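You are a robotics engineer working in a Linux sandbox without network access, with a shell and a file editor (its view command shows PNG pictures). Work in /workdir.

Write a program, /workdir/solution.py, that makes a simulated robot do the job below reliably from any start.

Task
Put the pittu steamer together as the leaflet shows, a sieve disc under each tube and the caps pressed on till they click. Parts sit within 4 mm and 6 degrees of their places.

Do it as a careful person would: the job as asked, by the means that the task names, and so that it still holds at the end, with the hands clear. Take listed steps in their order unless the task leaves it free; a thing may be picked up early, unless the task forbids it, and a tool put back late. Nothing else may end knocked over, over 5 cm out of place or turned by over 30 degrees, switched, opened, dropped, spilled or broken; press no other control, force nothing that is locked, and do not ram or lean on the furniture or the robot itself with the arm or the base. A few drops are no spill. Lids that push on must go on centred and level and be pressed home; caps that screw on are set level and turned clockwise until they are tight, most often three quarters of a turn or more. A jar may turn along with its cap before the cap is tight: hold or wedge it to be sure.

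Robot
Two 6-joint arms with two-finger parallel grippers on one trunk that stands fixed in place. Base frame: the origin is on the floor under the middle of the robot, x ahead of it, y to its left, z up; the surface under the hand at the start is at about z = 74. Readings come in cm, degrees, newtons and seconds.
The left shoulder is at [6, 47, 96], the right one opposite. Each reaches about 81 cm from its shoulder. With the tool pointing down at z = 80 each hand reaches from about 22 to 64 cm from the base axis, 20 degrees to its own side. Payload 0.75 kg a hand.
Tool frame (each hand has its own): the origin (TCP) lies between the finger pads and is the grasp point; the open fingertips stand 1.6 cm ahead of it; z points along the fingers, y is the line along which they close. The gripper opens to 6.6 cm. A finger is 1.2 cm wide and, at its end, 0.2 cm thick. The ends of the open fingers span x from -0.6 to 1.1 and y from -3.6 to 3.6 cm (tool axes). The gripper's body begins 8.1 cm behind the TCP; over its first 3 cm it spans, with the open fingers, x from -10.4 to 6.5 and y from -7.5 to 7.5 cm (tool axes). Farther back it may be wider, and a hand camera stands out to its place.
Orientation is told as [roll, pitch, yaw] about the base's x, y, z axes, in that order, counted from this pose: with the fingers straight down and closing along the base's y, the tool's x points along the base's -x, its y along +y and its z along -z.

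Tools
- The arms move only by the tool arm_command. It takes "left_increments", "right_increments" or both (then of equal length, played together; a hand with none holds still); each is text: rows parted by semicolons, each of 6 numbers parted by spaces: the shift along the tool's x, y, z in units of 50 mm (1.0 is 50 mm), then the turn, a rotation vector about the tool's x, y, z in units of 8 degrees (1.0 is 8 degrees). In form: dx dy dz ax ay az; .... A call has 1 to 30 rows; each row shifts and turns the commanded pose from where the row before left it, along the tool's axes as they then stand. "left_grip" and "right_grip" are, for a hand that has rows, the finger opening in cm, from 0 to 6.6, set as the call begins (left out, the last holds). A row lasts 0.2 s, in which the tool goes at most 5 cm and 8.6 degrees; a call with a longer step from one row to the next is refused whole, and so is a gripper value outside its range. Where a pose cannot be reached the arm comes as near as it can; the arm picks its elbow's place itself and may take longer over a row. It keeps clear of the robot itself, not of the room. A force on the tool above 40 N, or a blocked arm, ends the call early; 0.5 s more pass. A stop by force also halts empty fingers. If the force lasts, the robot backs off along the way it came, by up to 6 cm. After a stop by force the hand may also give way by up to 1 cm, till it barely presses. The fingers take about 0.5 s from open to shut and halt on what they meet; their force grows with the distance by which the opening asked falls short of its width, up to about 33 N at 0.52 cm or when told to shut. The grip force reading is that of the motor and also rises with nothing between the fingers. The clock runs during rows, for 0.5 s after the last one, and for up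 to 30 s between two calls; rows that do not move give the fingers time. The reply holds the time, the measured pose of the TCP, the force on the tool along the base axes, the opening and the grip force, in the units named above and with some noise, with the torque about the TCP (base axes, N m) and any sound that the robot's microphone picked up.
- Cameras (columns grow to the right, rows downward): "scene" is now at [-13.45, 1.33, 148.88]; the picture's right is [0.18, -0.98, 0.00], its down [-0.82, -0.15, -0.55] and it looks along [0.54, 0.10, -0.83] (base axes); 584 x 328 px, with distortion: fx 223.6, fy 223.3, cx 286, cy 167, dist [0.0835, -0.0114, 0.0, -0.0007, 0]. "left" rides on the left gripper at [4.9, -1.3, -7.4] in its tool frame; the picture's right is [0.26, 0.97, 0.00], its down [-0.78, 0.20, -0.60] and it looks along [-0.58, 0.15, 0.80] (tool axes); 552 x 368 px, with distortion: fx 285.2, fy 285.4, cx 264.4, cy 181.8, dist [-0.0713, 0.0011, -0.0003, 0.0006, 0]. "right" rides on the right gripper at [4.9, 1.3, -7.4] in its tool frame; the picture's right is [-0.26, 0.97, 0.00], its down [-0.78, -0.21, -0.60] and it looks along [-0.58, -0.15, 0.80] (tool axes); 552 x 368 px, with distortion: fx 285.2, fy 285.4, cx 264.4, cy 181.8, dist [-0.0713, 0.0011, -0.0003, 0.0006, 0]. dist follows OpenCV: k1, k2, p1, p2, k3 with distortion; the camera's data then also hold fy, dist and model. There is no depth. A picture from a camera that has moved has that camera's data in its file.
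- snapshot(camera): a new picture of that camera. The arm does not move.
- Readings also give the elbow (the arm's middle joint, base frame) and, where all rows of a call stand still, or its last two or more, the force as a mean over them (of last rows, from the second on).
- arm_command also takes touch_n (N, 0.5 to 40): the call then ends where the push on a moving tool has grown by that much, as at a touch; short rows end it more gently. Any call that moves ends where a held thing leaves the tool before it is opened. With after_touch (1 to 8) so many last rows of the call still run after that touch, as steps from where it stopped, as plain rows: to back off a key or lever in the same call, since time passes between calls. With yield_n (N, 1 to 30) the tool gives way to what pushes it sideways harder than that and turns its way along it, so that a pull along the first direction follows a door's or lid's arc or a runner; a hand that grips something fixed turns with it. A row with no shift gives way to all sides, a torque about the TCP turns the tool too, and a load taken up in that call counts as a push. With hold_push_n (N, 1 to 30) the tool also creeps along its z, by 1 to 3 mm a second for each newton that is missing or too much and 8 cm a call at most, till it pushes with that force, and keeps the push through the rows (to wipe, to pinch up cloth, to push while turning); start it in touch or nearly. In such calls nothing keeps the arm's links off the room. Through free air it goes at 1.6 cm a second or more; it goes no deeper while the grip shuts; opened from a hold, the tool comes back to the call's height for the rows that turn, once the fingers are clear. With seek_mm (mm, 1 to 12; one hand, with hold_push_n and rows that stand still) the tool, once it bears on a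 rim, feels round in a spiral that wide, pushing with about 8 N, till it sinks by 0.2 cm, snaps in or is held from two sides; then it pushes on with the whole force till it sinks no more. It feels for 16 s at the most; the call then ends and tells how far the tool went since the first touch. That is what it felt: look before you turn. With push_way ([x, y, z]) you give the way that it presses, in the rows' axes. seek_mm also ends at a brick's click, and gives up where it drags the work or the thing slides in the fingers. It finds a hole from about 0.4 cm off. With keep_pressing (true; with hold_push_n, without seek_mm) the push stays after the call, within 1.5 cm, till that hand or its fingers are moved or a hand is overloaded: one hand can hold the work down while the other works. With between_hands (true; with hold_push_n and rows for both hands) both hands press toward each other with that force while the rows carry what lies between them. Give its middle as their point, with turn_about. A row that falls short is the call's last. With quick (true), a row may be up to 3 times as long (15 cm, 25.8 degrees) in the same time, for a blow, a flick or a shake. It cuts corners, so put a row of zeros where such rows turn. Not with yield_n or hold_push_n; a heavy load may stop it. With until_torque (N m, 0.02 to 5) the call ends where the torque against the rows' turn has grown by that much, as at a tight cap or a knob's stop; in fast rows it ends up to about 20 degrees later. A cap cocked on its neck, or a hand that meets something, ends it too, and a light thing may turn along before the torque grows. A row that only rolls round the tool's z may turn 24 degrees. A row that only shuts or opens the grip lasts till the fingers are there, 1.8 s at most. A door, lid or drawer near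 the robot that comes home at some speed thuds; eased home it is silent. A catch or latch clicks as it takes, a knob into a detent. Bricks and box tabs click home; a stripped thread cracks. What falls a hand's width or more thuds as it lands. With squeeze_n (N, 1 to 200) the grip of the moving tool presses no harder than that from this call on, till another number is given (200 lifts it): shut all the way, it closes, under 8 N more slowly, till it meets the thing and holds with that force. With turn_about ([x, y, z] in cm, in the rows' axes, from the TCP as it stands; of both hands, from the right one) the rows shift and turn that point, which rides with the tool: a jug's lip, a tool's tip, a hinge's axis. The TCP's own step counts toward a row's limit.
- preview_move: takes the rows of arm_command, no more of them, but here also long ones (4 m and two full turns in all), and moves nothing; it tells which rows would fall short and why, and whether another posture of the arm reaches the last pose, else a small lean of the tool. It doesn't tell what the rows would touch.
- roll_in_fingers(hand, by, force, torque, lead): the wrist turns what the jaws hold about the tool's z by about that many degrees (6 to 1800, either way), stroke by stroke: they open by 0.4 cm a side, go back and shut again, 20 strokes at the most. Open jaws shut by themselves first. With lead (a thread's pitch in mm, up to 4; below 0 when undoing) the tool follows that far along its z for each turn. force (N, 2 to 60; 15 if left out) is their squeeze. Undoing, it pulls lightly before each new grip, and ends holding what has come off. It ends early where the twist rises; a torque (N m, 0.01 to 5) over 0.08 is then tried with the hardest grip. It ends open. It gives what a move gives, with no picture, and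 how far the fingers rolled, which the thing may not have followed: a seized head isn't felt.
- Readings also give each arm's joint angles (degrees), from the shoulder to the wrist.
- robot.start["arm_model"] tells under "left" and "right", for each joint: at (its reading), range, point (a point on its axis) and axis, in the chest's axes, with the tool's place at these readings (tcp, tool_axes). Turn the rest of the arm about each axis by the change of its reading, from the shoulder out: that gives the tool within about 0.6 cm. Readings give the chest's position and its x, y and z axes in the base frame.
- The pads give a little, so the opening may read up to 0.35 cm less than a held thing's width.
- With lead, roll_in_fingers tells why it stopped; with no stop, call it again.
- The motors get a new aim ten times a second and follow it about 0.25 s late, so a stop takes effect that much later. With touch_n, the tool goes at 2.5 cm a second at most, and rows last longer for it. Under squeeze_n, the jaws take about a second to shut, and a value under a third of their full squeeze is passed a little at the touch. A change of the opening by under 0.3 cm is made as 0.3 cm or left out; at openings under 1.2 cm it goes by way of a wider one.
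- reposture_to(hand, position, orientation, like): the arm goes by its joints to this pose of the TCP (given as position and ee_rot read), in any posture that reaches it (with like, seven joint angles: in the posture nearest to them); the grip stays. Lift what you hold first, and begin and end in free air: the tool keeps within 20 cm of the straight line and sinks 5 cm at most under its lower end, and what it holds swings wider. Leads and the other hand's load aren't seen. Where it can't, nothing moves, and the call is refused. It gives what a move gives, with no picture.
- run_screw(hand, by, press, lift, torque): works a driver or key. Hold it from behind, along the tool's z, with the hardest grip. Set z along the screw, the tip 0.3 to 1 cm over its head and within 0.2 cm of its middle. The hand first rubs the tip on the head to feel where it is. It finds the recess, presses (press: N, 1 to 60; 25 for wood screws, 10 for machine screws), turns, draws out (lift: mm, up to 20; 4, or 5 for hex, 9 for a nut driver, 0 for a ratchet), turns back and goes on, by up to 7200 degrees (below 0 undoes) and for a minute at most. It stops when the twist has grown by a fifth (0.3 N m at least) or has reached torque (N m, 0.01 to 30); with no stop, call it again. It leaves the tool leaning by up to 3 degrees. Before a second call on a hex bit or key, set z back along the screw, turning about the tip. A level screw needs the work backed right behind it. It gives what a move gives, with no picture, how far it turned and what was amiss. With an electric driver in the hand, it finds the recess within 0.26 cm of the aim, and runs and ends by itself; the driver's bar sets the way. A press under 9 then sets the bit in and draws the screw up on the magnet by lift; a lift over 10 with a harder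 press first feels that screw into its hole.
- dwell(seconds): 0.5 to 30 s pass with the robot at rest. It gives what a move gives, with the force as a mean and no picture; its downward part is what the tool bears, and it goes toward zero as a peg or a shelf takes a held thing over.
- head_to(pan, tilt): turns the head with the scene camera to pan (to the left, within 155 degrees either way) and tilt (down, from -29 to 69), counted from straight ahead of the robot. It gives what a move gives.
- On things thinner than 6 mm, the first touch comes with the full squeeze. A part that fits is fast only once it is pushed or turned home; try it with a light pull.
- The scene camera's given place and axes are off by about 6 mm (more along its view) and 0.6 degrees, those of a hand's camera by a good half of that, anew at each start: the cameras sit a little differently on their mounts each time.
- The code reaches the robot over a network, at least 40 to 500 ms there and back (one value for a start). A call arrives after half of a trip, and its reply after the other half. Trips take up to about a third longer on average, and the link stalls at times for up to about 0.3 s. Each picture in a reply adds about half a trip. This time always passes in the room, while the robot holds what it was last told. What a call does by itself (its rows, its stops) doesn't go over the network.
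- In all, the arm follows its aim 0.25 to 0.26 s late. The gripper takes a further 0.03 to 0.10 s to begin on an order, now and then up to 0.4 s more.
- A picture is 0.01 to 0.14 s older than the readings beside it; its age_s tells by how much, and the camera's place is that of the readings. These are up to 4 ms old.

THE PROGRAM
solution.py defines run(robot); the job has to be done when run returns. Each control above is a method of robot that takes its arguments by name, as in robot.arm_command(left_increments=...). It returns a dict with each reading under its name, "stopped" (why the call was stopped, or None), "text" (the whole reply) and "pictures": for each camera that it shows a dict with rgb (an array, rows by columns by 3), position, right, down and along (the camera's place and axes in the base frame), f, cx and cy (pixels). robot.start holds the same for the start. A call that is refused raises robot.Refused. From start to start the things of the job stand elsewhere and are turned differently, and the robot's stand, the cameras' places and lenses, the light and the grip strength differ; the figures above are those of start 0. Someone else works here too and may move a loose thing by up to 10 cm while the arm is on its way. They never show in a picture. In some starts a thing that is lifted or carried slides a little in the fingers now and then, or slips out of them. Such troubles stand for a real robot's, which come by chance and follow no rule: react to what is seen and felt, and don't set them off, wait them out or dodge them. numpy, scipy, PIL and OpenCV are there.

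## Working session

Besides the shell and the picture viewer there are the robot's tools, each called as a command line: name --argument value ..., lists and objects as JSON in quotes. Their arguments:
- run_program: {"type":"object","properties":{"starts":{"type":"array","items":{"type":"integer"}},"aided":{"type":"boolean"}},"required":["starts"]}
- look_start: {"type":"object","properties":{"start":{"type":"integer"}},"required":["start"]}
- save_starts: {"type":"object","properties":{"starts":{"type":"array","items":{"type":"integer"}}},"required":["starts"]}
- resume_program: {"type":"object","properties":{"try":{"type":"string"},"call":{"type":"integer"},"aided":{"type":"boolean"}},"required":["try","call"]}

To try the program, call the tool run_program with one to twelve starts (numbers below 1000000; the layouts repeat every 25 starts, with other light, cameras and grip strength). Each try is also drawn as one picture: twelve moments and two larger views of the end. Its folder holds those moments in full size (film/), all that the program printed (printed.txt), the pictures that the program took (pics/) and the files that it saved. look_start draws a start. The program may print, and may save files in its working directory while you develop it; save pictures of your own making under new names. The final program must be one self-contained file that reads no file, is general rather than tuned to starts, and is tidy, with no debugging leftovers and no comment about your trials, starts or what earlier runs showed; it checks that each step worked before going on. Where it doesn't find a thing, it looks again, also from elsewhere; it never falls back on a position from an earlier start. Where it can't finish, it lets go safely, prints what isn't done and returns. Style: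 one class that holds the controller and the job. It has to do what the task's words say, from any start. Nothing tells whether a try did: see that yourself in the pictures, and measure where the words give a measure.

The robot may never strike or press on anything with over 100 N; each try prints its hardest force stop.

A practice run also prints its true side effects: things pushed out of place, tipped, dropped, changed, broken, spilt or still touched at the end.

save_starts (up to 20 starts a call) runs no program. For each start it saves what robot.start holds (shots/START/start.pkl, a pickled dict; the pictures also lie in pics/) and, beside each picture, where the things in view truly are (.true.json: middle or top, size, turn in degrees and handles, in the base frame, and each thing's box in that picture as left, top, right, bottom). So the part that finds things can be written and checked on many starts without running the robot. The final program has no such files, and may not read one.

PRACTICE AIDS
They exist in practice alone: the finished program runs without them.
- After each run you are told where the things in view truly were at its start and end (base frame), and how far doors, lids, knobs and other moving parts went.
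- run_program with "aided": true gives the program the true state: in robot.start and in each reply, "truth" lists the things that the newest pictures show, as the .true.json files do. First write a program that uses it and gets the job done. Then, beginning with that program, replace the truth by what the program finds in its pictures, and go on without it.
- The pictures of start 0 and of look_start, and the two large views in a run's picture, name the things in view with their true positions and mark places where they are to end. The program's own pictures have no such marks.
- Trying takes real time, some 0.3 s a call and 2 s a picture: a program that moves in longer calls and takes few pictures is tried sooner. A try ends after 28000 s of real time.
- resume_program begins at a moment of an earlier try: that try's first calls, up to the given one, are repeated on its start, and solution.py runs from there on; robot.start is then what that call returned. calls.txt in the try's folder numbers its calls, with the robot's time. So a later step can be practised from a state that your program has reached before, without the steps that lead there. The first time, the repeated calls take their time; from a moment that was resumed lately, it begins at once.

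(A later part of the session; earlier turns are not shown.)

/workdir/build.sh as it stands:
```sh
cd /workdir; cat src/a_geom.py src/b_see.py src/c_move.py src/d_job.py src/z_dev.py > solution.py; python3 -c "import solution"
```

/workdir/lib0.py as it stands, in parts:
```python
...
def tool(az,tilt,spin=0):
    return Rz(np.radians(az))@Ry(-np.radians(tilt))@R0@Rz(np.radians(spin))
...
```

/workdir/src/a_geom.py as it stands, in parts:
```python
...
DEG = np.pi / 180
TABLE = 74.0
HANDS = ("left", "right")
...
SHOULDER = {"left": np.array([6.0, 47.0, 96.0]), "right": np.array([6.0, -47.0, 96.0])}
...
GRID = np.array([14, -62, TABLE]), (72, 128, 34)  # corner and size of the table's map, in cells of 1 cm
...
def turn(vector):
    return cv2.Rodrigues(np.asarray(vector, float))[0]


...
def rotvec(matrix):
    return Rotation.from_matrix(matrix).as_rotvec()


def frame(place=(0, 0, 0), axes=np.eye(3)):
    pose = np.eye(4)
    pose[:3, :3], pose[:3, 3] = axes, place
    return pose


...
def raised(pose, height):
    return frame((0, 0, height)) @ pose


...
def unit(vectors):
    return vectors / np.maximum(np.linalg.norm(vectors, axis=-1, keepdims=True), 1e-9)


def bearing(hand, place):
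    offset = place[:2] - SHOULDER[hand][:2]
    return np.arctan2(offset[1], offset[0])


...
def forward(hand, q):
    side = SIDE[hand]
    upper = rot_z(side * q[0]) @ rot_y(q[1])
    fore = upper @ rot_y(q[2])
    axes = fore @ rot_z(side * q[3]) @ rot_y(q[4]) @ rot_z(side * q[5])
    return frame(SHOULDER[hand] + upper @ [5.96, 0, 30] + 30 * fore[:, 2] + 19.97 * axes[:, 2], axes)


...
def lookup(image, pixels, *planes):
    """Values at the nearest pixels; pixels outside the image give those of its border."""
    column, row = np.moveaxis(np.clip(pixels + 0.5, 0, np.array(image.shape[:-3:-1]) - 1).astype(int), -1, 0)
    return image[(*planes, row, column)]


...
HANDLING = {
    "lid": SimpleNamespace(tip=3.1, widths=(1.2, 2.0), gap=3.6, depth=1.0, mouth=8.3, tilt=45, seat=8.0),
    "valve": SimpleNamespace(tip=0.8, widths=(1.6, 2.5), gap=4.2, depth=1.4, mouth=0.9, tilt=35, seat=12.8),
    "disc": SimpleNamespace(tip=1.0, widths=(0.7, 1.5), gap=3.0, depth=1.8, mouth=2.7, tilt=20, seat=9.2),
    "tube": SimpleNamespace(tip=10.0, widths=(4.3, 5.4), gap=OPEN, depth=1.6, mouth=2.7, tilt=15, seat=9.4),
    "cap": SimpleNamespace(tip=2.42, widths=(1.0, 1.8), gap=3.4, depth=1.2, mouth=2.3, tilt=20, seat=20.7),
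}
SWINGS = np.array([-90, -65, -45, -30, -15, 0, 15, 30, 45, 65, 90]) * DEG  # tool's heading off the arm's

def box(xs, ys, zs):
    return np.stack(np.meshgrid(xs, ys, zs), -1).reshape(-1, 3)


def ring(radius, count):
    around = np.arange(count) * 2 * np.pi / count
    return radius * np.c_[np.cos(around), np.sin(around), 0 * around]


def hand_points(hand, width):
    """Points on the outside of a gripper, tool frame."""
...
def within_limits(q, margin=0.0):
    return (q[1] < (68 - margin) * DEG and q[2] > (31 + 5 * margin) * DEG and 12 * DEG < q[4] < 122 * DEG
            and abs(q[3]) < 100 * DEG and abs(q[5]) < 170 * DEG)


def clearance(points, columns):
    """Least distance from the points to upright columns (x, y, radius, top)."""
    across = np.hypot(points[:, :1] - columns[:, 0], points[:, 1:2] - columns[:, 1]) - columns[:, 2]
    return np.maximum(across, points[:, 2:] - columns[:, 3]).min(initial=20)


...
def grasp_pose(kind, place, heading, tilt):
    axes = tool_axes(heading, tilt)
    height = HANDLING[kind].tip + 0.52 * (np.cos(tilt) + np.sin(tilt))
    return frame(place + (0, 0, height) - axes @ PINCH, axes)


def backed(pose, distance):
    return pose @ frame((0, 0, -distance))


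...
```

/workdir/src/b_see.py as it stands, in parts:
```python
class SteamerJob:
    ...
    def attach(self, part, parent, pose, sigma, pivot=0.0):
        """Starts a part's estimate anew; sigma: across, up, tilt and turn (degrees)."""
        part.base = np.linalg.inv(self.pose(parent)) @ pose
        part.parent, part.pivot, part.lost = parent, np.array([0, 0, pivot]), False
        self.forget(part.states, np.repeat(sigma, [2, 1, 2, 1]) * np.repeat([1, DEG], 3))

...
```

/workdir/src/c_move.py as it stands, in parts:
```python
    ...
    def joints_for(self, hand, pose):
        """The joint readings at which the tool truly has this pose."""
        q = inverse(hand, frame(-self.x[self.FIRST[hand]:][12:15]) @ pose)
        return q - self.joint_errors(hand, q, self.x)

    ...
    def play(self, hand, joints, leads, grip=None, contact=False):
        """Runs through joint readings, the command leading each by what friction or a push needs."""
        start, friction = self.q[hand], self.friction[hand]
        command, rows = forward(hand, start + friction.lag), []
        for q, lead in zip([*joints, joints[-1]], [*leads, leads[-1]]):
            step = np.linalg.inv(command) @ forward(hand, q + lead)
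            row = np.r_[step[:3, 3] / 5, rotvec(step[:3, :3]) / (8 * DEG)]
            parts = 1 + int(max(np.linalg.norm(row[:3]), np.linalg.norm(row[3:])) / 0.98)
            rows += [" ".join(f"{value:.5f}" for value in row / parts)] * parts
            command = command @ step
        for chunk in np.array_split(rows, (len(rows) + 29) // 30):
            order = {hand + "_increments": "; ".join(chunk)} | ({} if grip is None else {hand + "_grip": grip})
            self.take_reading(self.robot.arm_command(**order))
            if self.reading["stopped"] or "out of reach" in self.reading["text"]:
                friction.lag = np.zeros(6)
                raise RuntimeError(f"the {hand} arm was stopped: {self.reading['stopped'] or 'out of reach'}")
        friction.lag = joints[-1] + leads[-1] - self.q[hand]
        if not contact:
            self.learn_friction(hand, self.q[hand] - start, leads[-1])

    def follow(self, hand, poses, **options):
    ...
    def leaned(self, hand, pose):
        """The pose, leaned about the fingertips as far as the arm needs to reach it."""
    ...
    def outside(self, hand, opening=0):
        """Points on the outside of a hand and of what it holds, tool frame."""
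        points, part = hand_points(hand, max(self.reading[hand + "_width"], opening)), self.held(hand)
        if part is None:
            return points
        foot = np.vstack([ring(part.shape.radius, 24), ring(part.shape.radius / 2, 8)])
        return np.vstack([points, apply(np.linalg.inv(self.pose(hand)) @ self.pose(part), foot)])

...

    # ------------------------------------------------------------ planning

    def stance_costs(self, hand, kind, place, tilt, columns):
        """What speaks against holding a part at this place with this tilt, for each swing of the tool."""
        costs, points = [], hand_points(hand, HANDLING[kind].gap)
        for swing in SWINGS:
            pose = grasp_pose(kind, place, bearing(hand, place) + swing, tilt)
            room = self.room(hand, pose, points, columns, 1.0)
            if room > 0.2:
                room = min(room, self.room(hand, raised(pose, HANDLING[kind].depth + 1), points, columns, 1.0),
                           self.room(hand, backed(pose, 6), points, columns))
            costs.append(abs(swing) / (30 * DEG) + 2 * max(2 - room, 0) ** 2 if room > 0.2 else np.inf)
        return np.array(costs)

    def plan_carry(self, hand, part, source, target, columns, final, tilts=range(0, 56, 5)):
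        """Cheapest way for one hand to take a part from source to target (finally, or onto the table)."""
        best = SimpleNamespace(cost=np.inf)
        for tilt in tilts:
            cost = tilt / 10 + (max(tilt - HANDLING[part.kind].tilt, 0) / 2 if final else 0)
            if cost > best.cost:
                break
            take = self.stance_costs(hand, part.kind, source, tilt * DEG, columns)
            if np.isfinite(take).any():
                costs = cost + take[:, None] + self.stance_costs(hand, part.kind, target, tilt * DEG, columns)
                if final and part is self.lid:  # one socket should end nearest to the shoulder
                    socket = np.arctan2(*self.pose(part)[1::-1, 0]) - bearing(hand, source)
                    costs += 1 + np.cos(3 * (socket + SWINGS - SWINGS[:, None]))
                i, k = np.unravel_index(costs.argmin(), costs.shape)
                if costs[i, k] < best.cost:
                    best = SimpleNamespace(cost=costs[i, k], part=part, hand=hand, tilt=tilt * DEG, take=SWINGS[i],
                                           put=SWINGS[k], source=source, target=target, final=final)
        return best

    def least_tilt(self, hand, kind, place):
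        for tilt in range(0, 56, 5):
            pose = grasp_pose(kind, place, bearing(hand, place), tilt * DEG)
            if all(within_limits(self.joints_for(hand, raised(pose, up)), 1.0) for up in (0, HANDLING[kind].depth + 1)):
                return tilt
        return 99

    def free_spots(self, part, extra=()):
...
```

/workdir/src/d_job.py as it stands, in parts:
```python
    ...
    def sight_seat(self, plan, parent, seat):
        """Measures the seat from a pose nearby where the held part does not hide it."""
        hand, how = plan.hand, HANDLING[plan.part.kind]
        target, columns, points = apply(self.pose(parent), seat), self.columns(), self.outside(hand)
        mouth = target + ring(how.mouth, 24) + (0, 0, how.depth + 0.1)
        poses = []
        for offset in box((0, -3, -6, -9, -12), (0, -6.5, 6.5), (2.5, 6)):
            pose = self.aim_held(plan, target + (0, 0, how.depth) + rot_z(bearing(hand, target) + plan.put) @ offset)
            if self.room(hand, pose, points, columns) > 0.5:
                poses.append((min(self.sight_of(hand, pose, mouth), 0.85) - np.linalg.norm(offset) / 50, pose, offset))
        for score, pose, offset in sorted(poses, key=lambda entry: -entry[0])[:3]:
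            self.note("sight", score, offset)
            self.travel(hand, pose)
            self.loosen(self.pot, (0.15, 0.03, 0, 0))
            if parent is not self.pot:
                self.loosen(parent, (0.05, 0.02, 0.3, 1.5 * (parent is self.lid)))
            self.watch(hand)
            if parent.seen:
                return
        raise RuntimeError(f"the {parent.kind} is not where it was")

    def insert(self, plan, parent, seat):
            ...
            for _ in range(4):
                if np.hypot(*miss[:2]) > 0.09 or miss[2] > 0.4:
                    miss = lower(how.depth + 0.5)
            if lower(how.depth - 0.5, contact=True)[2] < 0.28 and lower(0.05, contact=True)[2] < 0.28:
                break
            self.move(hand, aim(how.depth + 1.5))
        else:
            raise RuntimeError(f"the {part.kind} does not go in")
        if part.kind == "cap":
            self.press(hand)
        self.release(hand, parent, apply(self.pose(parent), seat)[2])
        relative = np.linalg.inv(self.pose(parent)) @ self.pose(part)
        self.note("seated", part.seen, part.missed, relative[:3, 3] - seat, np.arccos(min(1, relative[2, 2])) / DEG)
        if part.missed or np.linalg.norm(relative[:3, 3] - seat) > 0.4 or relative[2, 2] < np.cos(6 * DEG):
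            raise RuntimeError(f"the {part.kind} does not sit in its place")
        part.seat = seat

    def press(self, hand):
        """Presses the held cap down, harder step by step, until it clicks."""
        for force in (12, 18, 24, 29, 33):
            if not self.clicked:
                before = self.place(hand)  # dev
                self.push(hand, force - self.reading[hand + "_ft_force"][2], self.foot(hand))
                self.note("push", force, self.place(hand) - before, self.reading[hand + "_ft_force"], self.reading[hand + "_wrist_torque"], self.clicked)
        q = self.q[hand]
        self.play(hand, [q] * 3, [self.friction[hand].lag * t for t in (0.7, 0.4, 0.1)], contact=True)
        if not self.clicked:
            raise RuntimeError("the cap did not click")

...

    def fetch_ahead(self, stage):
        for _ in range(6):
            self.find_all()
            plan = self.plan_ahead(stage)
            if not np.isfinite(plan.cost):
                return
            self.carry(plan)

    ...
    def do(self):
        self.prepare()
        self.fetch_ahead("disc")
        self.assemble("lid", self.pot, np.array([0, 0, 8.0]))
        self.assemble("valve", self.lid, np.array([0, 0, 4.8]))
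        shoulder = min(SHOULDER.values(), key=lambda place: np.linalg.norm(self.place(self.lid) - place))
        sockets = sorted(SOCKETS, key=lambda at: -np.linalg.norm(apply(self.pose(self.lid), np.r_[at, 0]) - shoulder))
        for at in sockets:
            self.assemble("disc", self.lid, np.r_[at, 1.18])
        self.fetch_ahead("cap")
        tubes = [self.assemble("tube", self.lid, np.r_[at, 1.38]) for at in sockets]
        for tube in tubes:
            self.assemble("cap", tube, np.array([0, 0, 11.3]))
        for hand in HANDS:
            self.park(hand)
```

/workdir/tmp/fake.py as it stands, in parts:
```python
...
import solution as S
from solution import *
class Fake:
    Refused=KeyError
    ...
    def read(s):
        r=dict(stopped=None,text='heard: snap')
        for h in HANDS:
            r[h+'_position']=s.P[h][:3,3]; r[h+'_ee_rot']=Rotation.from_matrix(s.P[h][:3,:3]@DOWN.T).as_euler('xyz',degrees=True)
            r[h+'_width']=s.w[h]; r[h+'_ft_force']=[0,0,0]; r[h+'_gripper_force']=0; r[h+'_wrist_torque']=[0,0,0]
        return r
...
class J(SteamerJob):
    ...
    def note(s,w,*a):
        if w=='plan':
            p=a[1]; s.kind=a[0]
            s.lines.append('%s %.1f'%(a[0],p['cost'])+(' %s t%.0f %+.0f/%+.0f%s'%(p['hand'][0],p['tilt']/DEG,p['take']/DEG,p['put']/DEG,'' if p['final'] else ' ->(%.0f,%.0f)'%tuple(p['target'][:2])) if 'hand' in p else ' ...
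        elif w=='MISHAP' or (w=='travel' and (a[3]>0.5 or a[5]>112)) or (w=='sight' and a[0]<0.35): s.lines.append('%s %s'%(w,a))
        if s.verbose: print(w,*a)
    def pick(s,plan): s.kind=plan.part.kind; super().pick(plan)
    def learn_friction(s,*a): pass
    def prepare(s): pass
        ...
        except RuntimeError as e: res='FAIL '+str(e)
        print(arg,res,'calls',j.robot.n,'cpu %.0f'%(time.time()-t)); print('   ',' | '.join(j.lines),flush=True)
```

```bash
cd /workdir && cat > tmp/ed.py <<'E'
def sub(p,a,b,cnt=1):
    s=open(p).read(); assert a in s,(p,a); open(p,'w').write(s.replace(a,b,cnt))
def between(p,a,b,new):
    s=open(p).read(); i=s.index(a); k=s.index(b,i) if b else len(s); open(p,'w').write(s[:i]+new+s[k:])
A,B,C,D,Z=['/workdir/src/'+n+'.py' for n in('a_geom','b_see','c_move','d_job','z_dev')]
E
PYTHONPATH=tmp python3 - <<'E'
from ed import *
sub(A,"SWINGS =","TILTS = np.arange(0, 71, 5) * DEG  # tool's lean away from the shoulder\nSWINGS =")
sub(A,'gap=4.2','gap=3.9')
between(C,"    # ------------------------------------------------------------ planning",None,'''    # ------------------------------------------------------------ planning

    def first_tilt(self, hand, kind, place):
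        """Number of the least tilt with which a hand reaches a part at this place."""
        for n, tilt in enumerate(TILTS):
            pose = grasp_pose(kind, place, bearing(hand, place), tilt)
            if all(within_limits(self.joints_for(hand, raised(pose, up)), 1.0) for up in (0, HANDLING[kind].depth + 1)):
                return n
        return len(TILTS)

    def stance_costs(self, hand, kind, place, tilt, columns):
        """What speaks against holding a part at this place with this tilt, for each swing of the tool."""
        costs, points = [], hand_points(hand, HANDLING[kind].gap)
        for swing in SWINGS:
            pose = grasp_pose(kind, place, bearing(hand, place) + swing, tilt)
            room = self.room(hand, pose, points, columns, 1.0)
            if room > 0.2:
                room = min(room, self.room(hand, raised(pose, HANDLING[kind].depth + 1), points, columns, 1.0),
                           self.room(hand, self.leaned(hand, backed(pose, 6)), points, columns))
            costs.append(abs(swing) / (30 * DEG) + 2 * max(2 - room, 0) ** 2 if room > 0.2 else np.inf)
        return np.array(costs)

    def take_cost(self, kind, place, columns, hands=HANDS):
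        """What speaks against the best way to take a part from this place."""
        best = np.inf
        for hand in hands:
            for tilt in TILTS[self.first_tilt(hand, kind, place):]:
                if tilt / (10 * DEG) < best:
                    best = min(best, tilt / (10 * DEG) + self.stance_costs(hand, kind, place, tilt, columns).min())
        return best

    def plan_carry(self, hand, part, source, target, columns, there=None):
        """Cheapest way for one hand to take a part from source to target: onto the table or, given the
        columns there, into its seat."""
        best, kind, final = SimpleNamespace(cost=np.inf), part.kind, there is not None
        for tilt in TILTS[max(self.first_tilt(hand, kind, place) for place in (source, target)):]:
            cost = tilt / (10 * DEG) + final * max(tilt / DEG - HANDLING[kind].tilt, 0) / 2
            if cost > best.cost:
                break
            take = self.stance_costs(hand, kind, source, tilt, columns)
            if cost + take.min() < best.cost:
                costs = cost + take[:, None] + self.stance_costs(hand, kind, target, tilt, there if final else columns)
                if final and part is self.lid:  # one socket should end nearest to the shoulder
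                    socket = np.arctan2(*self.pose(part)[1::-1, 0]) - bearing(hand, source)
                    costs += 1 + np.cos(3 * (socket + SWINGS - SWINGS[:, None]))
                i, k = np.unravel_index(costs.argmin(), costs.shape)
                if costs[i, k] < best.cost:
                    best = SimpleNamespace(cost=costs[i, k], part=part, hand=hand, tilt=tilt, take=SWINGS[i],
                                           put=SWINGS[k], source=source, target=target, final=final)
        return best

    def free_spots(self, part, keep=()):
        """Places on the table where a part could stand, each with the room left round it; none is near
        the parts to keep."""
        columns, found = self.columns([part], [(*self.place(p)[:2], 10, 99) for p in keep])[1:], []
        for cell in 2 * np.argwhere(self.leeway[::2, ::2] > part.shape.radius + 2):
            spot = GRID[0] + (*cell, 0)
            found.append((spot, clearance(spot[None] - (0, 0, 50), columns) - part.shape.radius))
        return [(spot, room) for spot, room in found if room > 1.5]

    def steamer(self, tall, shift=(0, 0)):
        """The steamer with its lid and valve on (and its tubes, if tall), as columns."""
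        centre = self.place(self.pot)[:2] + shift
        return [(*centre, 9.2, TABLE + 7), (*centre, 8.8, TABLE + 9.1), (*centre, 1.1, TABLE + 15.2),
                (*centre, 7.9, TABLE + (24 if tall else 11.3))]

    def plan_relay(self, part, target=None, there=None, keep=()):
        """Cheapest way to set a part down where a hand can take it on to the target (if None, to the
        far side of the steamer)."""
        source, kind, options = self.place(part), part.kind, []
        columns = later = self.columns([part])
        if part is not self.lid:
            later = self.columns([part], self.steamer(kind in ("tube", "cap") and target is None))
        if target is None:
            centre, there = self.place(self.pot) + (0, 0, HANDLING[kind].seat), columns[:1]
            target = centre + 3 * unit(min((centre - at for at in SHOULDER.values()), key=np.linalg.norm))
        final = {hand: self.first_tilt(hand, kind, target) for hand in HANDS}
        first = {hand: self.first_tilt(hand, kind, source) for hand in HANDS}
        takes = {hand: self.take_cost(kind, source, columns, [hand]) for hand in HANDS}
        for spot, room in self.free_spots(part, keep):
            tilts = {hand: self.first_tilt(hand, kind, spot) for hand in HANDS}
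            second, builder = min((max(final[hand], tilts[hand]), hand) for hand in HANDS)
            crowding = max(4.5 - room, 0) + np.linalg.norm(spot - source) / 40 + second - min(final.values())
            for hand in HANDS:
                if max(first[hand], tilts[hand], second) < len(TILTS) and np.linalg.norm(spot - source) > 4:
                    options.append((crowding + max(takes[hand], tilts[hand] / 2) + second / 2, crowding, spot, hand, builder))
        best = SimpleNamespace(cost=np.inf)
        for bound, crowding, spot, hand, builder in sorted(options, key=lambda option: option[0])[:150]:
            if bound + 0.5 >= best.cost:
                break
            plan = self.plan_carry(hand, part, source, spot, columns)
            if plan.cost + crowding < best.cost:
                plan.cost += crowding + self.plan_carry(builder, part, spot, target, later, there).cost
                best = min(best, plan, key=lambda p: p.cost)
        return best

    def loose(self, kind=None):
        return [part for part in self.parts[1:] if kind in (None, part.kind) and not part.lost and part.seat is None]

    def plan_clearing(self, wanted):
        """Cheapest way to move a neighbour that hems in one of the wanted parts."""
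        plans = [SimpleNamespace(cost=np.inf)]
        for part in wanted:
            place = self.place(part)
            near = [other for other in self.loose() if other is not part and other is not self.lid
                    and np.linalg.norm(self.place(other) - place) < (22 if other.kind == "tube" else 13)]
            now, alone = (self.take_cost(part.kind, place, self.columns([part, *gone])) for gone in ([], near))
            for other in near if alone < now - 2 else []:
                rest = min(self.take_cost(part.kind, place, self.columns([part, other])),
                           alone + 20 + np.linalg.norm(self.place(other) - place) - 15 * (other.kind == "tube"))
                if rest < min(now - 1, *(plan.cost for plan in plans)):
                    plans.append(self.plan_relay(other, keep=wanted))
                    plans[-1].cost += rest + 2
        return min(plans, key=lambda plan: plan.cost)

    def plan_step(self, kind, parent, target):
        """The next carry that brings a part of this kind to, or nearer to, the target."""
        there = self.columns([parent, *self.loose(kind)])
        plans = [self.plan_carry(hand, part, self.place(part), target, self.columns([part]), there)
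                 for part in self.loose(kind) for hand in HANDS]
        needed = min(self.first_tilt(hand, kind, target) for hand in HANDS)
        fair = 4 + max(3 * needed - 0.6 * HANDLING[kind].tilt, 0) + 6 * (kind == "lid")
        if min(plan.cost for plan in plans) > fair:
            for part in self.loose(kind):
                plans.append(self.plan_relay(part, target, there))
                plans[-1].cost += 1
        if min(plan.cost for plan in plans) > fair + 6:
            plans.append(self.plan_clearing(self.loose(kind)))
        return min(plans, key=lambda plan: plan.cost)

    def plan_ahead(self):
        """A carry that fetches a part which the tubes on the steamer would cut off."""
        for part in self.loose():
            now, later = (self.take_cost(part.kind, self.place(part), self.columns(self.loose(), self.steamer(tall)))
                          for tall in (False, True))
            if later > max(7, now + 2):
                plan = self.plan_relay(part)
                return plan if plan.cost < 16 else min(plan, self.plan_clearing([part]), key=lambda p: p.cost)
        return SimpleNamespace(cost=np.inf)

    def plan_slide(self, hand):
        """How to shift the steamer, held by its lid, so that no part is cut off behind it."""
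        parts = [part for part in self.loose() if part is not self.lid]
        bare, others = self.columns(self.parts), self.columns([self.pot])[1:]

        def trouble(part, shift):
            columns = np.vstack([bare, self.steamer(False, shift)])
            return max(min(self.take_cost(part.kind, self.place(part), columns), 40) - floors[id(part)], 0)

        floors = {id(part): self.take_cost(part.kind, self.place(part), bare) + 1.5 for part in parts}
        parts.sort(key=lambda part: -trouble(part, (0, 0)))
        least, best = sum(trouble(part, (0, 0)) for part in parts), None
        for shift in np.vstack([ring(distance, 18) for distance in (4.4, 6, 8, 10, 12, 14)]):
            way = self.place(self.pot) + np.linspace(0.2, 1, 5)[:, None] * shift
            cost = 2 + np.linalg.norm(shift) / 3 + min(self.first_tilt(h, "tube", way[-1] + (0, 0, 9.4)) for h in HANDS) / 2
            if (clearance(way - (0, 0, 50), others) < 10.3 or lookup(self.leeway, (way[-1] - GRID[0])[1::-1]) < 9.5
                    or self.room(hand, frame(shift) @ self.pose(hand), self.outside(hand), bare) < 1):
                continue
            for part in parts:
                cost += trouble(part, shift[:2]) if cost < least else 0
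            if cost < least:
                least, best = cost, shift
        return best
''')
sub(D,'''        if part.kind == "cap":
            self.press(hand)
''','''        if part.kind == "cap":
            self.press(hand)
        if part is self.lid:
            self.slide(hand)
''')
sub(D,'''    def press(self''','''    def slide(self, hand):
        """Slides the steamer aside by its lid, where a part stands too close behind it to be taken."""
        shift = self.plan_slide(hand)
        self.note("slide", shift)
        if shift is not None:
            start = raised(self.pose(hand), 0.1)
            self.follow(hand, [frame(t * shift) @ start for t in np.linspace(0, 1, 25)], contact=True)
            self.attach(self.pot, None, frame((*self.place(self.lid)[:2], TABLE)), (0.3, 0.03, 0.2, 0))

    def press(self''')
sub(D,"    def fetch_ahead(self, stage):","    def fetch_ahead(self):")
sub(D,"self.plan_ahead(stage)","self.plan_ahead()")
sub(D,'        self.fetch_ahead("disc")\n','')
sub(D,'self.fetch_ahead("cap")','self.fetch_ahead()')
sub(D,"for offset in box((0, -3, -6, -9, -12), (0, -6.5, 6.5), (2.5, 6)):","for offset in box((0, -3, -6, -9, -12, -16), (0, -6.5, 6.5, -11, 11), (2.5, 6)):")
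sub(D,"np.linalg.norm(offset) / 50","np.linalg.norm(offset) / (20 * how.mouth + 15)")
F='tmp/fake.py'
sub(F,"elif w=='MISHAP' or","elif w=='MISHAP' or (w=='slide' and a[0] is not None) or")
sub(F,"from solution import *","from solution import *\nnp.set_printoptions(precision=1,suppress=True,legacy='1.25')")
sub(F,"a[0]<0.35","a[0]<0.25")
E
sh build.sh; cd tmp; cat > ff.sh <<'E'
# ff.sh RUN s s s ... two at a time
r=$1; shift; echo "$@" | tr ' ' '\n' | xargs -P2 -I{} sh -c "OMP_NUM_THREADS=1 timeout 400 python3 fake.py ${r}_start{} 2>&1 | tail -4 | cut -c1-900"
E
timeout 570 sh ff.sh 016 9 3 1 4 11 13
```

```text
016_start3 FAIL a tube could not be put in: the tube does not go in calls 749 cpu 22
    lid 1.6 l t0 -45/+0 | slide (array([-2.2,  3.8,  0. ]),) | valve 1.5 l t0 +0/+0 | disc 2.6 l t0 +15/+15 | disc 3.2 l t5 +0/-30 | disc 5.6 r t0 -15/+0 ->(36,-2) | disc 1.6 l t0 +0/+0 | cap 4.3 l t30 +0/+15 ->(36,0) | tube 3.2 l t20 +0/+0 ->(60,28) | tube 0.0 l t0 +0/+0 | tube 4.2 r t20 +0/+0 ->(28,-6) | tube 0.5 l t0 +0/+0 | tube 4.6 r t25 +0/+0 ->(28,-6) | tube 0.0 l t0 +0/+0 | MISHAP ('the tube does not go in',) | tube 0.0 l t0 +0/+0 | MISHAP ('the tube does not go in',) | tube 0.0 l t0 +0/+0 | MISHAP ('the tube does not go in',) | tube 0.0 l t0 +0/+0 | MISHAP ('the tube does not go in',) | tube 0.0 l t0 +0/+0 | MISHAP ('the tube does not go in',) | tube 0.0 l t0 +0/+0 | MISHAP ('the tube does not go in',) | tube 0.0 l t0 +0/+0 | MISHAP ('the tube does not go in',) | tube 0.0 l t0 +0/+0 | MISHAP ('the tube does not go in',)
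016_start9 FAIL a cap could not be put in: the cap does not go in calls 713 cpu 28
    lid 1.2 l t0 +0/-30 | slide (array([-5. ,  8.7,  0. ]),) | valve 3.8 l t20 +0/+0 | disc 3.5 l t0 -30/-15 | disc 7.1 r t0 +30/+0 ->(30,-6) | disc 2.6 l t0 +0/+30 | disc 7.1 r t10 -30/+0 ->(30,-6) | disc 1.6 l t0 +0/+0 | tube 1.3 r t0 +0/+0 ->(34,-2) | tube 0.0 l t0 +0/+0 | tube 3.8 r t15 +0/+0 ->(32,-4) | tube 0.5 l t0 +0/+0 | tube 7.9 l t50 -15/-15 ->(58,24) | tube 0.0 l t0 +0/+0 | cap 1.3 r t0 +0/+0 ->(30,-6) | cap 0.0 l t0 +0/+0 | cap 1.6 r t0 +0/+0 ->(30,-6) | cap 0.0 l t0 +0/+0 | MISHAP ('the cap does not go in',) | cap 0.0 l t0 +0/+0 | MISHAP ('the cap does not go in',) | cap 0.0 l t0 +0/+0 | MISHAP ('the cap does not go in',) | cap 0.0 l t0 +0/+0 | MISHAP ('the cap does not go in',) | cap 0.0 l t0 +0/+0 | MISHAP ('the cap does not go in',) | cap 0.0 l t0 +0/+0 | MISHAP ('the cap does not go in',) | cap 0.0 l t0 +0/+0 | MISHAP ('the cap does not go in',) | cap 0.0 l t0 +0/+0 | M
016_start1 FAIL a cap could not be put in: the cap does not go in calls 856 cpu 34
    lid 0.6 l t0 +0/-15 | slide (array([-5.6, -2.1,  0. ]),) | valve 2.5 l t5 +15/+0 | disc 3.0 l t0 +30/+0 | disc 8.2 r t15 +15/+0 ->(30,-6) | disc 2.9 l t0 +0/+30 | disc 7.8 r t25 +0/+0 ->(30,-6) | disc 1.6 l t0 +0/+0 | tube 2.8 r t5 +0/+0 ->(30,-6) | tube 0.5 l t5 +0/+0 | tube 6.0 r t35 +0/+0 ->(30,2) | tube 0.5 l t0 +0/+0 | tube 8.2 r t60 +0/+0 ->(30,26) | tube 0.1 l t0 +0/+0 | cap 2.6 r t0 +15/+0 ->(30,-8) | cap 0.5 l t5 +0/+0 | MISHAP ('the cap does not go in',) | cap 0.5 l t5 +0/+0 | MISHAP ('the cap does not go in',) | cap 0.5 l t5 +0/+0 | MISHAP ('the cap does not go in',) | cap 0.5 l t5 +0/+0 | MISHAP ('the cap does not go in',) | cap 0.5 l t5 +0/+0 | MISHAP ('the cap does not go in',) | cap 0.5 l t5 +0/+0 | MISHAP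 ('the cap does not go in',) | cap 0.5 l t5 +0/+0 | MISHAP ('the cap does not go in',) | cap 0.5 l t5 +0/+0 | MISHAP ('the cap does not go in',)
016_start4 OK calls 290 cpu 56
    lid 2.6 l t15 -30/+0 | sight (0.24977232719676862, array([-3. , -6.5,  2.5])) | valve 3.3 l t15 +0/+0 | disc 8.5 l t20 +0/+15 | disc 4.8 r t20 -30/+0 | tube 14.6 r t0 +0/+0 ->(36,-8) | disc 9.4 r t35 +0/+0 ->(34,16) | disc 1.6 l t0 +0/+0 | tube 10.5 l t30 +0/+0 | tube 12.1 r t35 +0/+0 ->(70,-32) | tube 7.5 r t25 +0/+0 | tube 7.3 r t45 +0/-15 ->(36,-4) | tube 0.5 l t5 +0/+0 | cap 9.1 r t0 +0/+0 ->(34,-14) | cap 8.0 l t30 +0/+0 | cap 8.0 r t30 +0/+0 | cap 2.8 r t0 +0/+0 ->(34,-8) | cap 1.0 l t10 +0/+0
016_start13 FAIL a cap could not be put in: the cap does not sit in its place calls 399 cpu 10
    lid 3.4 l t25 +0/-15 | sight (0.2093017411645917, array([-12. ,   6.5,   6. ])) | valve 2.0 r t5 +0/+0 | disc 3.2 r t15 +0/+0 | disc 2.9 r t0 +0/+0 | disc 2.1 r t0 +0/+15 | tube 7.5 r t25 +0/+0 | tube 4.7 r t25 +0/+0 ->(60,-20) | tube 1.0 r t10 +0/+0 | tube 7.8 r t50 +0/-15 ->(56,-20) | tube 0.5 r t0 +0/+0 | cap 5.0 r t25 +0/+0 | cap 1.5 r t15 +0/+0 | MISHAP ('the cap does not sit in its place',) | cap 2.7 r t15 +0/+0 | MISHAP ('the cap does not sit in its place',) | cap 2.7 r t15 +0/+0 | MISHAP ('the cap does not sit in its place',) | cap 2.7 r t15 +0/+0 | MISHAP ('the cap does not sit in its place',) | cap 2.7 r t15 +0/+0 | MISHAP ('the cap does not sit in its place',) | cap 2.7 r t15 +0/+0 | MISHAP ('the cap does not sit in its place',) | cap 2.7 r t15 +0/+0 | MISHAP ('the cap does not sit in its place',) | cap 2.7 r t15 +0/+0 | MISHAP ('the cap does not sit in its place',) | cap 
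016_start11 FAIL a cap could not be put in: the cap does not sit in its place calls 439 cpu 69
    lid 0.8 l t5 +0/+0 | slide (array([-6.1, -5.1,  0. ]),) | valve 2.5 l t5 +15/+0 | disc 4.0 l t10 +0/+15 | disc 3.7 r t20 +0/+0 | disc 10.1 l t40 -15/-15 ->(54,14) | disc 1.6 l t0 +0/+0 | tube 7.1 r t10 +0/+0 ->(28,-10) | tube 4.5 l t20 +0/+0 | tube 1.0 r t10 +0/+0 | tube 4.1 r t20 +0/+0 ->(28,12) | tube 0.0 l t0 +0/+0 | cap 3.7 r t0 +0/+15 ->(28,-14) | cap 2.0 l t20 +0/+0 | cap 0.5 r t5 +0/+0 | MISHAP ('the cap does not sit in its place',) | cap 1.5 r t5 +30/+0 | sight (0.13583288297390067, array([ 0. , -6.5,  2.5])) | MISHAP ('the cap does not sit in its place',) | cap 4.4 r t5 +0/+0 | sight (0.13583288297390067, array([ 0. , -6.5,  2.5])) | MISHAP ('the cap does not sit in its place',) | cap 4.4 r t5 +0/+0 | sight (0.13583288297390067, array([ 0. , -6.5,  2.5])) | MISHAP ('the cap does not sit in its place',) | cap 4.4 r t5 +0/+0 | sight (0.13583288297390067, array([ 0. , -6.5,  2.
```

```bash
cd /workdir && PYTHONPATH=tmp python3 - <<'E'
from ed import *
between(C,"            step = np.linalg.inv(command) @","        for chunk in",'''            step = np.linalg.inv(command) @ forward(hand, q + lead)
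            shift, spin = step[:3, 3] / 5, rotvec(step[:3, :3])
            count = 1 + int(max(np.linalg.norm(shift), np.linalg.norm(spin) / (8 * DEG)) / 0.97)
            shift = np.linalg.solve(sum(turn(spin * n / count) for n in range(count)), shift)
            rows += [" ".join(f"{value:.6f}" for value in (*shift, *spin / count / (8 * DEG)))] * count
            command = command @ step
''')
F='tmp/fake.py'
sub(F,"    def learn_friction(s,*a): pass","    def learn_friction(s,h,*a): s.friction[h].lag=np.zeros(6)")
sub(F,"print('   ',' | '.join(j.lines),flush=True)","print('   ',' | '.join(j.lines).replace('array','').replace(' +0/+0',''),flush=True)")
E
sh build.sh; cd tmp; timeout 570 sh ff.sh 016 9 3 1 11 13 2 7 8 10 12
```

```text
016_start3 OK calls 270 cpu 18
    lid 1.6 l t0 -45/+0 | slide (([-2.2,  3.8,  0. ]),) | valve 1.5 l t0 | disc 2.6 l t0 +15/+15 | disc 3.2 l t5 +0/-30 | disc 5.6 r t0 -15/+0 ->(36,-2) | disc 1.6 l t0 | cap 4.3 l t30 +0/+15 ->(36,0) | tube 3.2 l t20 ->(60,28) | tube 0.0 l t0 | tube 4.2 r t20 ->(28,-6) | tube 0.5 l t0 | tube 4.6 r t25 ->(28,-6) | tube 0.0 l t0 | cap 0.0 l t0 | cap 2.0 l t20 | cap 1.4 r t0 ->(28,-6) | cap 0.0 l t0
016_start9 OK calls 315 cpu 23
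    lid 1.2 l t0 +0/-30 | slide (([-5. ,  8.7,  0. ]),) | valve 3.8 l t20 | disc 3.5 l t0 -30/-15 | disc 7.1 r t0 +30/+0 ->(30,-6) | disc 2.6 l t0 +0/+30 | disc 7.1 r t10 -30/+0 ->(30,-6) | disc 1.6 l t0 | tube 1.3 r t0 ->(34,-2) | tube 0.0 l t0 | tube 3.8 r t15 ->(32,-4) | tube 0.5 l t0 | tube 8.0 l t50 -15/-15 ->(58,24) | tube 0.0 l t0 | cap 1.3 r t0 ->(30,-6) | cap 0.0 l t0 | cap 1.6 r t0 ->(30,-6) | cap 0.0 l t0 | cap 1.8 r t0 ->(30,-6) | cap 0.0 l t0
016_start1 OK calls 310 cpu 32
    lid 0.6 l t0 +0/-15 | slide (([-5.6, -2.1,  0. ]),) | valve 2.5 l t5 +15/+0 | disc 3.0 l t0 +30/+0 | disc 8.3 r t15 +15/+0 ->(30,-6) | disc 2.9 l t0 +0/+30 | disc 7.8 r t25 ->(30,-6) | disc 1.6 l t0 | tube 2.8 r t5 ->(30,-6) | tube 0.5 l t5 | tube 6.0 r t35 ->(30,2) | tube 0.5 l t0 | tube 8.5 r t60 +0/-15 ->(30,22) | tube 0.0 l t0 | cap 3.1 r t0 +15/+0 ->(30,-10) | cap 1.0 l t10 | cap 2.8 r t0 +45/+0 ->(34,-4) | cap 0.0 l t0 | cap 8.6 l t40 -30/-15 ->(60,24) | cap 0.0 l t0
016_start13 OK calls 210 cpu 8
    lid 3.4 l t25 +0/-15 | sight (0.2093017411645917, ([-12. ,   6.5,   6. ])) | valve 2.0 r t5 | disc 3.2 r t15 | disc 2.8 r t0 | disc 2.1 r t0 +0/+15 | tube 7.5 r t25 | tube 4.7 r t25 ->(60,-20) | tube 1.0 r t10 | tube 7.8 r t50 +0/-15 ->(56,-20) | tube 0.5 r t0 | cap 5.0 r t25 | cap 1.5 r t15 | cap 3.0 r t20 +15/+0
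016_start11 OK calls 249 cpu 55
    lid 0.8 l t5 | slide (([-6.1, -5.1,  0. ]),) | valve 2.5 l t5 +15/+0 | disc 4.0 l t10 +0/+15 | disc 3.7 r t20 | disc 10.1 l t40 -15/-15 ->(54,14) | disc 1.6 l t0 | tube 7.1 r t10 ->(28,-10) | tube 4.5 l t20 | tube 1.0 r t10 | tube 4.1 r t20 ->(28,12) | tube 0.0 l t0 | cap 3.7 r t0 +0/+15 ->(28,-14) | cap 2.0 l t20 | cap 0.5 r t5 | cap 5.2 r t25
016_start2 OK calls 305 cpu 29
    lid 0.3 l t0 | valve 1.5 l t0 | disc 5.4 r t0 ->(28,4) | disc 2.0 l t0 | disc 3.7 r t20 | disc 5.1 r t0 ->(28,4) | disc 1.6 l t0 | tube 4.7 r t20 ->(36,-6) | tube 1.0 l t10 | tube 5.8 r t35 ->(36,-4) | tube 0.7 l t5 | tube 6.8 r t40 +0/-15 ->(28,4) | tube 0.0 l t0 | cap 1.5 l t15 | cap 2.5 r t5 ->(34,-6) | cap 0.5 l t5 | cap 1.5 r t0 ->(30,-6) | cap 0.0 l t0
016_start7 OK calls 293 cpu 27
    lid 1.2 l t0 +0/-30 | valve 2.5 l t10 | disc 2.1 l t0 +0/-15 | disc 6.6 r t0 ->(28,-2) | disc 2.6 l t0 +0/+30 | disc 5.8 r t0 ->(28,-2) | disc 1.6 l t0 | tube 3.9 r t15 ->(28,0) | tube 0.5 l t5 | tube 5.5 l t35 ->(56,20) | tube 0.5 l t0 | tube 6.7 r t40 +0/-15 ->(28,0) | tube 0.0 l t0 | cap 1.5 l t10 +15/+0 | cap 2.0 r t0 ->(30,-8) | cap 0.5 l t5 | cap 1.9 r t0 ->(30,-6) | cap 0.0 l t0
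016_start8 OK calls 293 cpu 40
    lid 0.4 l t0 | valve 2.2 l t0 +15/+0 | disc 1.7 l t0 | disc 6.2 r t0 ->(32,-4) | disc 3.1 l t0 +0/+45 | disc 6.6 r t0 +45/+0 ->(32,-4) | disc 1.6 l t0 | tube 4.1 l t20 ->(58,18) | tube 1.0 l t10 | tube 5.5 r t30 ->(34,-4) | tube 0.7 l t5 | tube 6.4 r t40 +0/-15 ->(32,-2) | tube 0.1 l t0 | cap 2.0 l t20 | cap 2.0 r t0 ->(32,-6) | cap 0.5 l t5 | cap 1.7 r t0 ->(32,-4) | cap 0.0 l t0
016_start10 OK calls 281 cpu 26
    lid 0.1 l t0 | valve 3.0 l t0 -45/+0 | disc 2.6 l t5 +0/+15 | disc 5.7 r t0 ->(30,-6) | disc 2.6 l t0 +0/-30 | disc 6.6 r t15 ->(42,2) | disc 1.6 l t0 | tube 3.8 r t25 ->(46,6) | tube 0.0 l t0 | tube 5.4 l t35 ->(46,6) | tube 0.5 l t0 | tube 5.5 r t40 ->(46,6) | tube 0.0 l t0 | cap 0.0 l t0 | cap 1.6 l t10 -15/+0 | cap 1.3 r t0 ->(38,-2) | cap 0.0 l t0
016_start12 OK calls 274 cpu 26
    lid 0.7 l t0 -15/+0 | valve 1.5 l t0 | disc 2.1 l t0 +0/+15 | disc 5.4 l t20 +0/-45 | disc 4.8 r t0 ->(28,-6) | disc 1.6 l t0 | tube 4.5 l t35 ->(60,24) | tube 0.5 l t5 | tube 2.5 r t0 ->(28,-8) | tube 0.7 l t5 | tube 3.7 r t20 ->(30,0) | tube 0.0 l t0 | cap 2.0 l t10 -30/+0 | cap 2.0 r t0 ->(34,-6) | cap 0.5 l t5 | cap 1.9 r t0 ->(32,-4) | cap 0.0 l t0
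```

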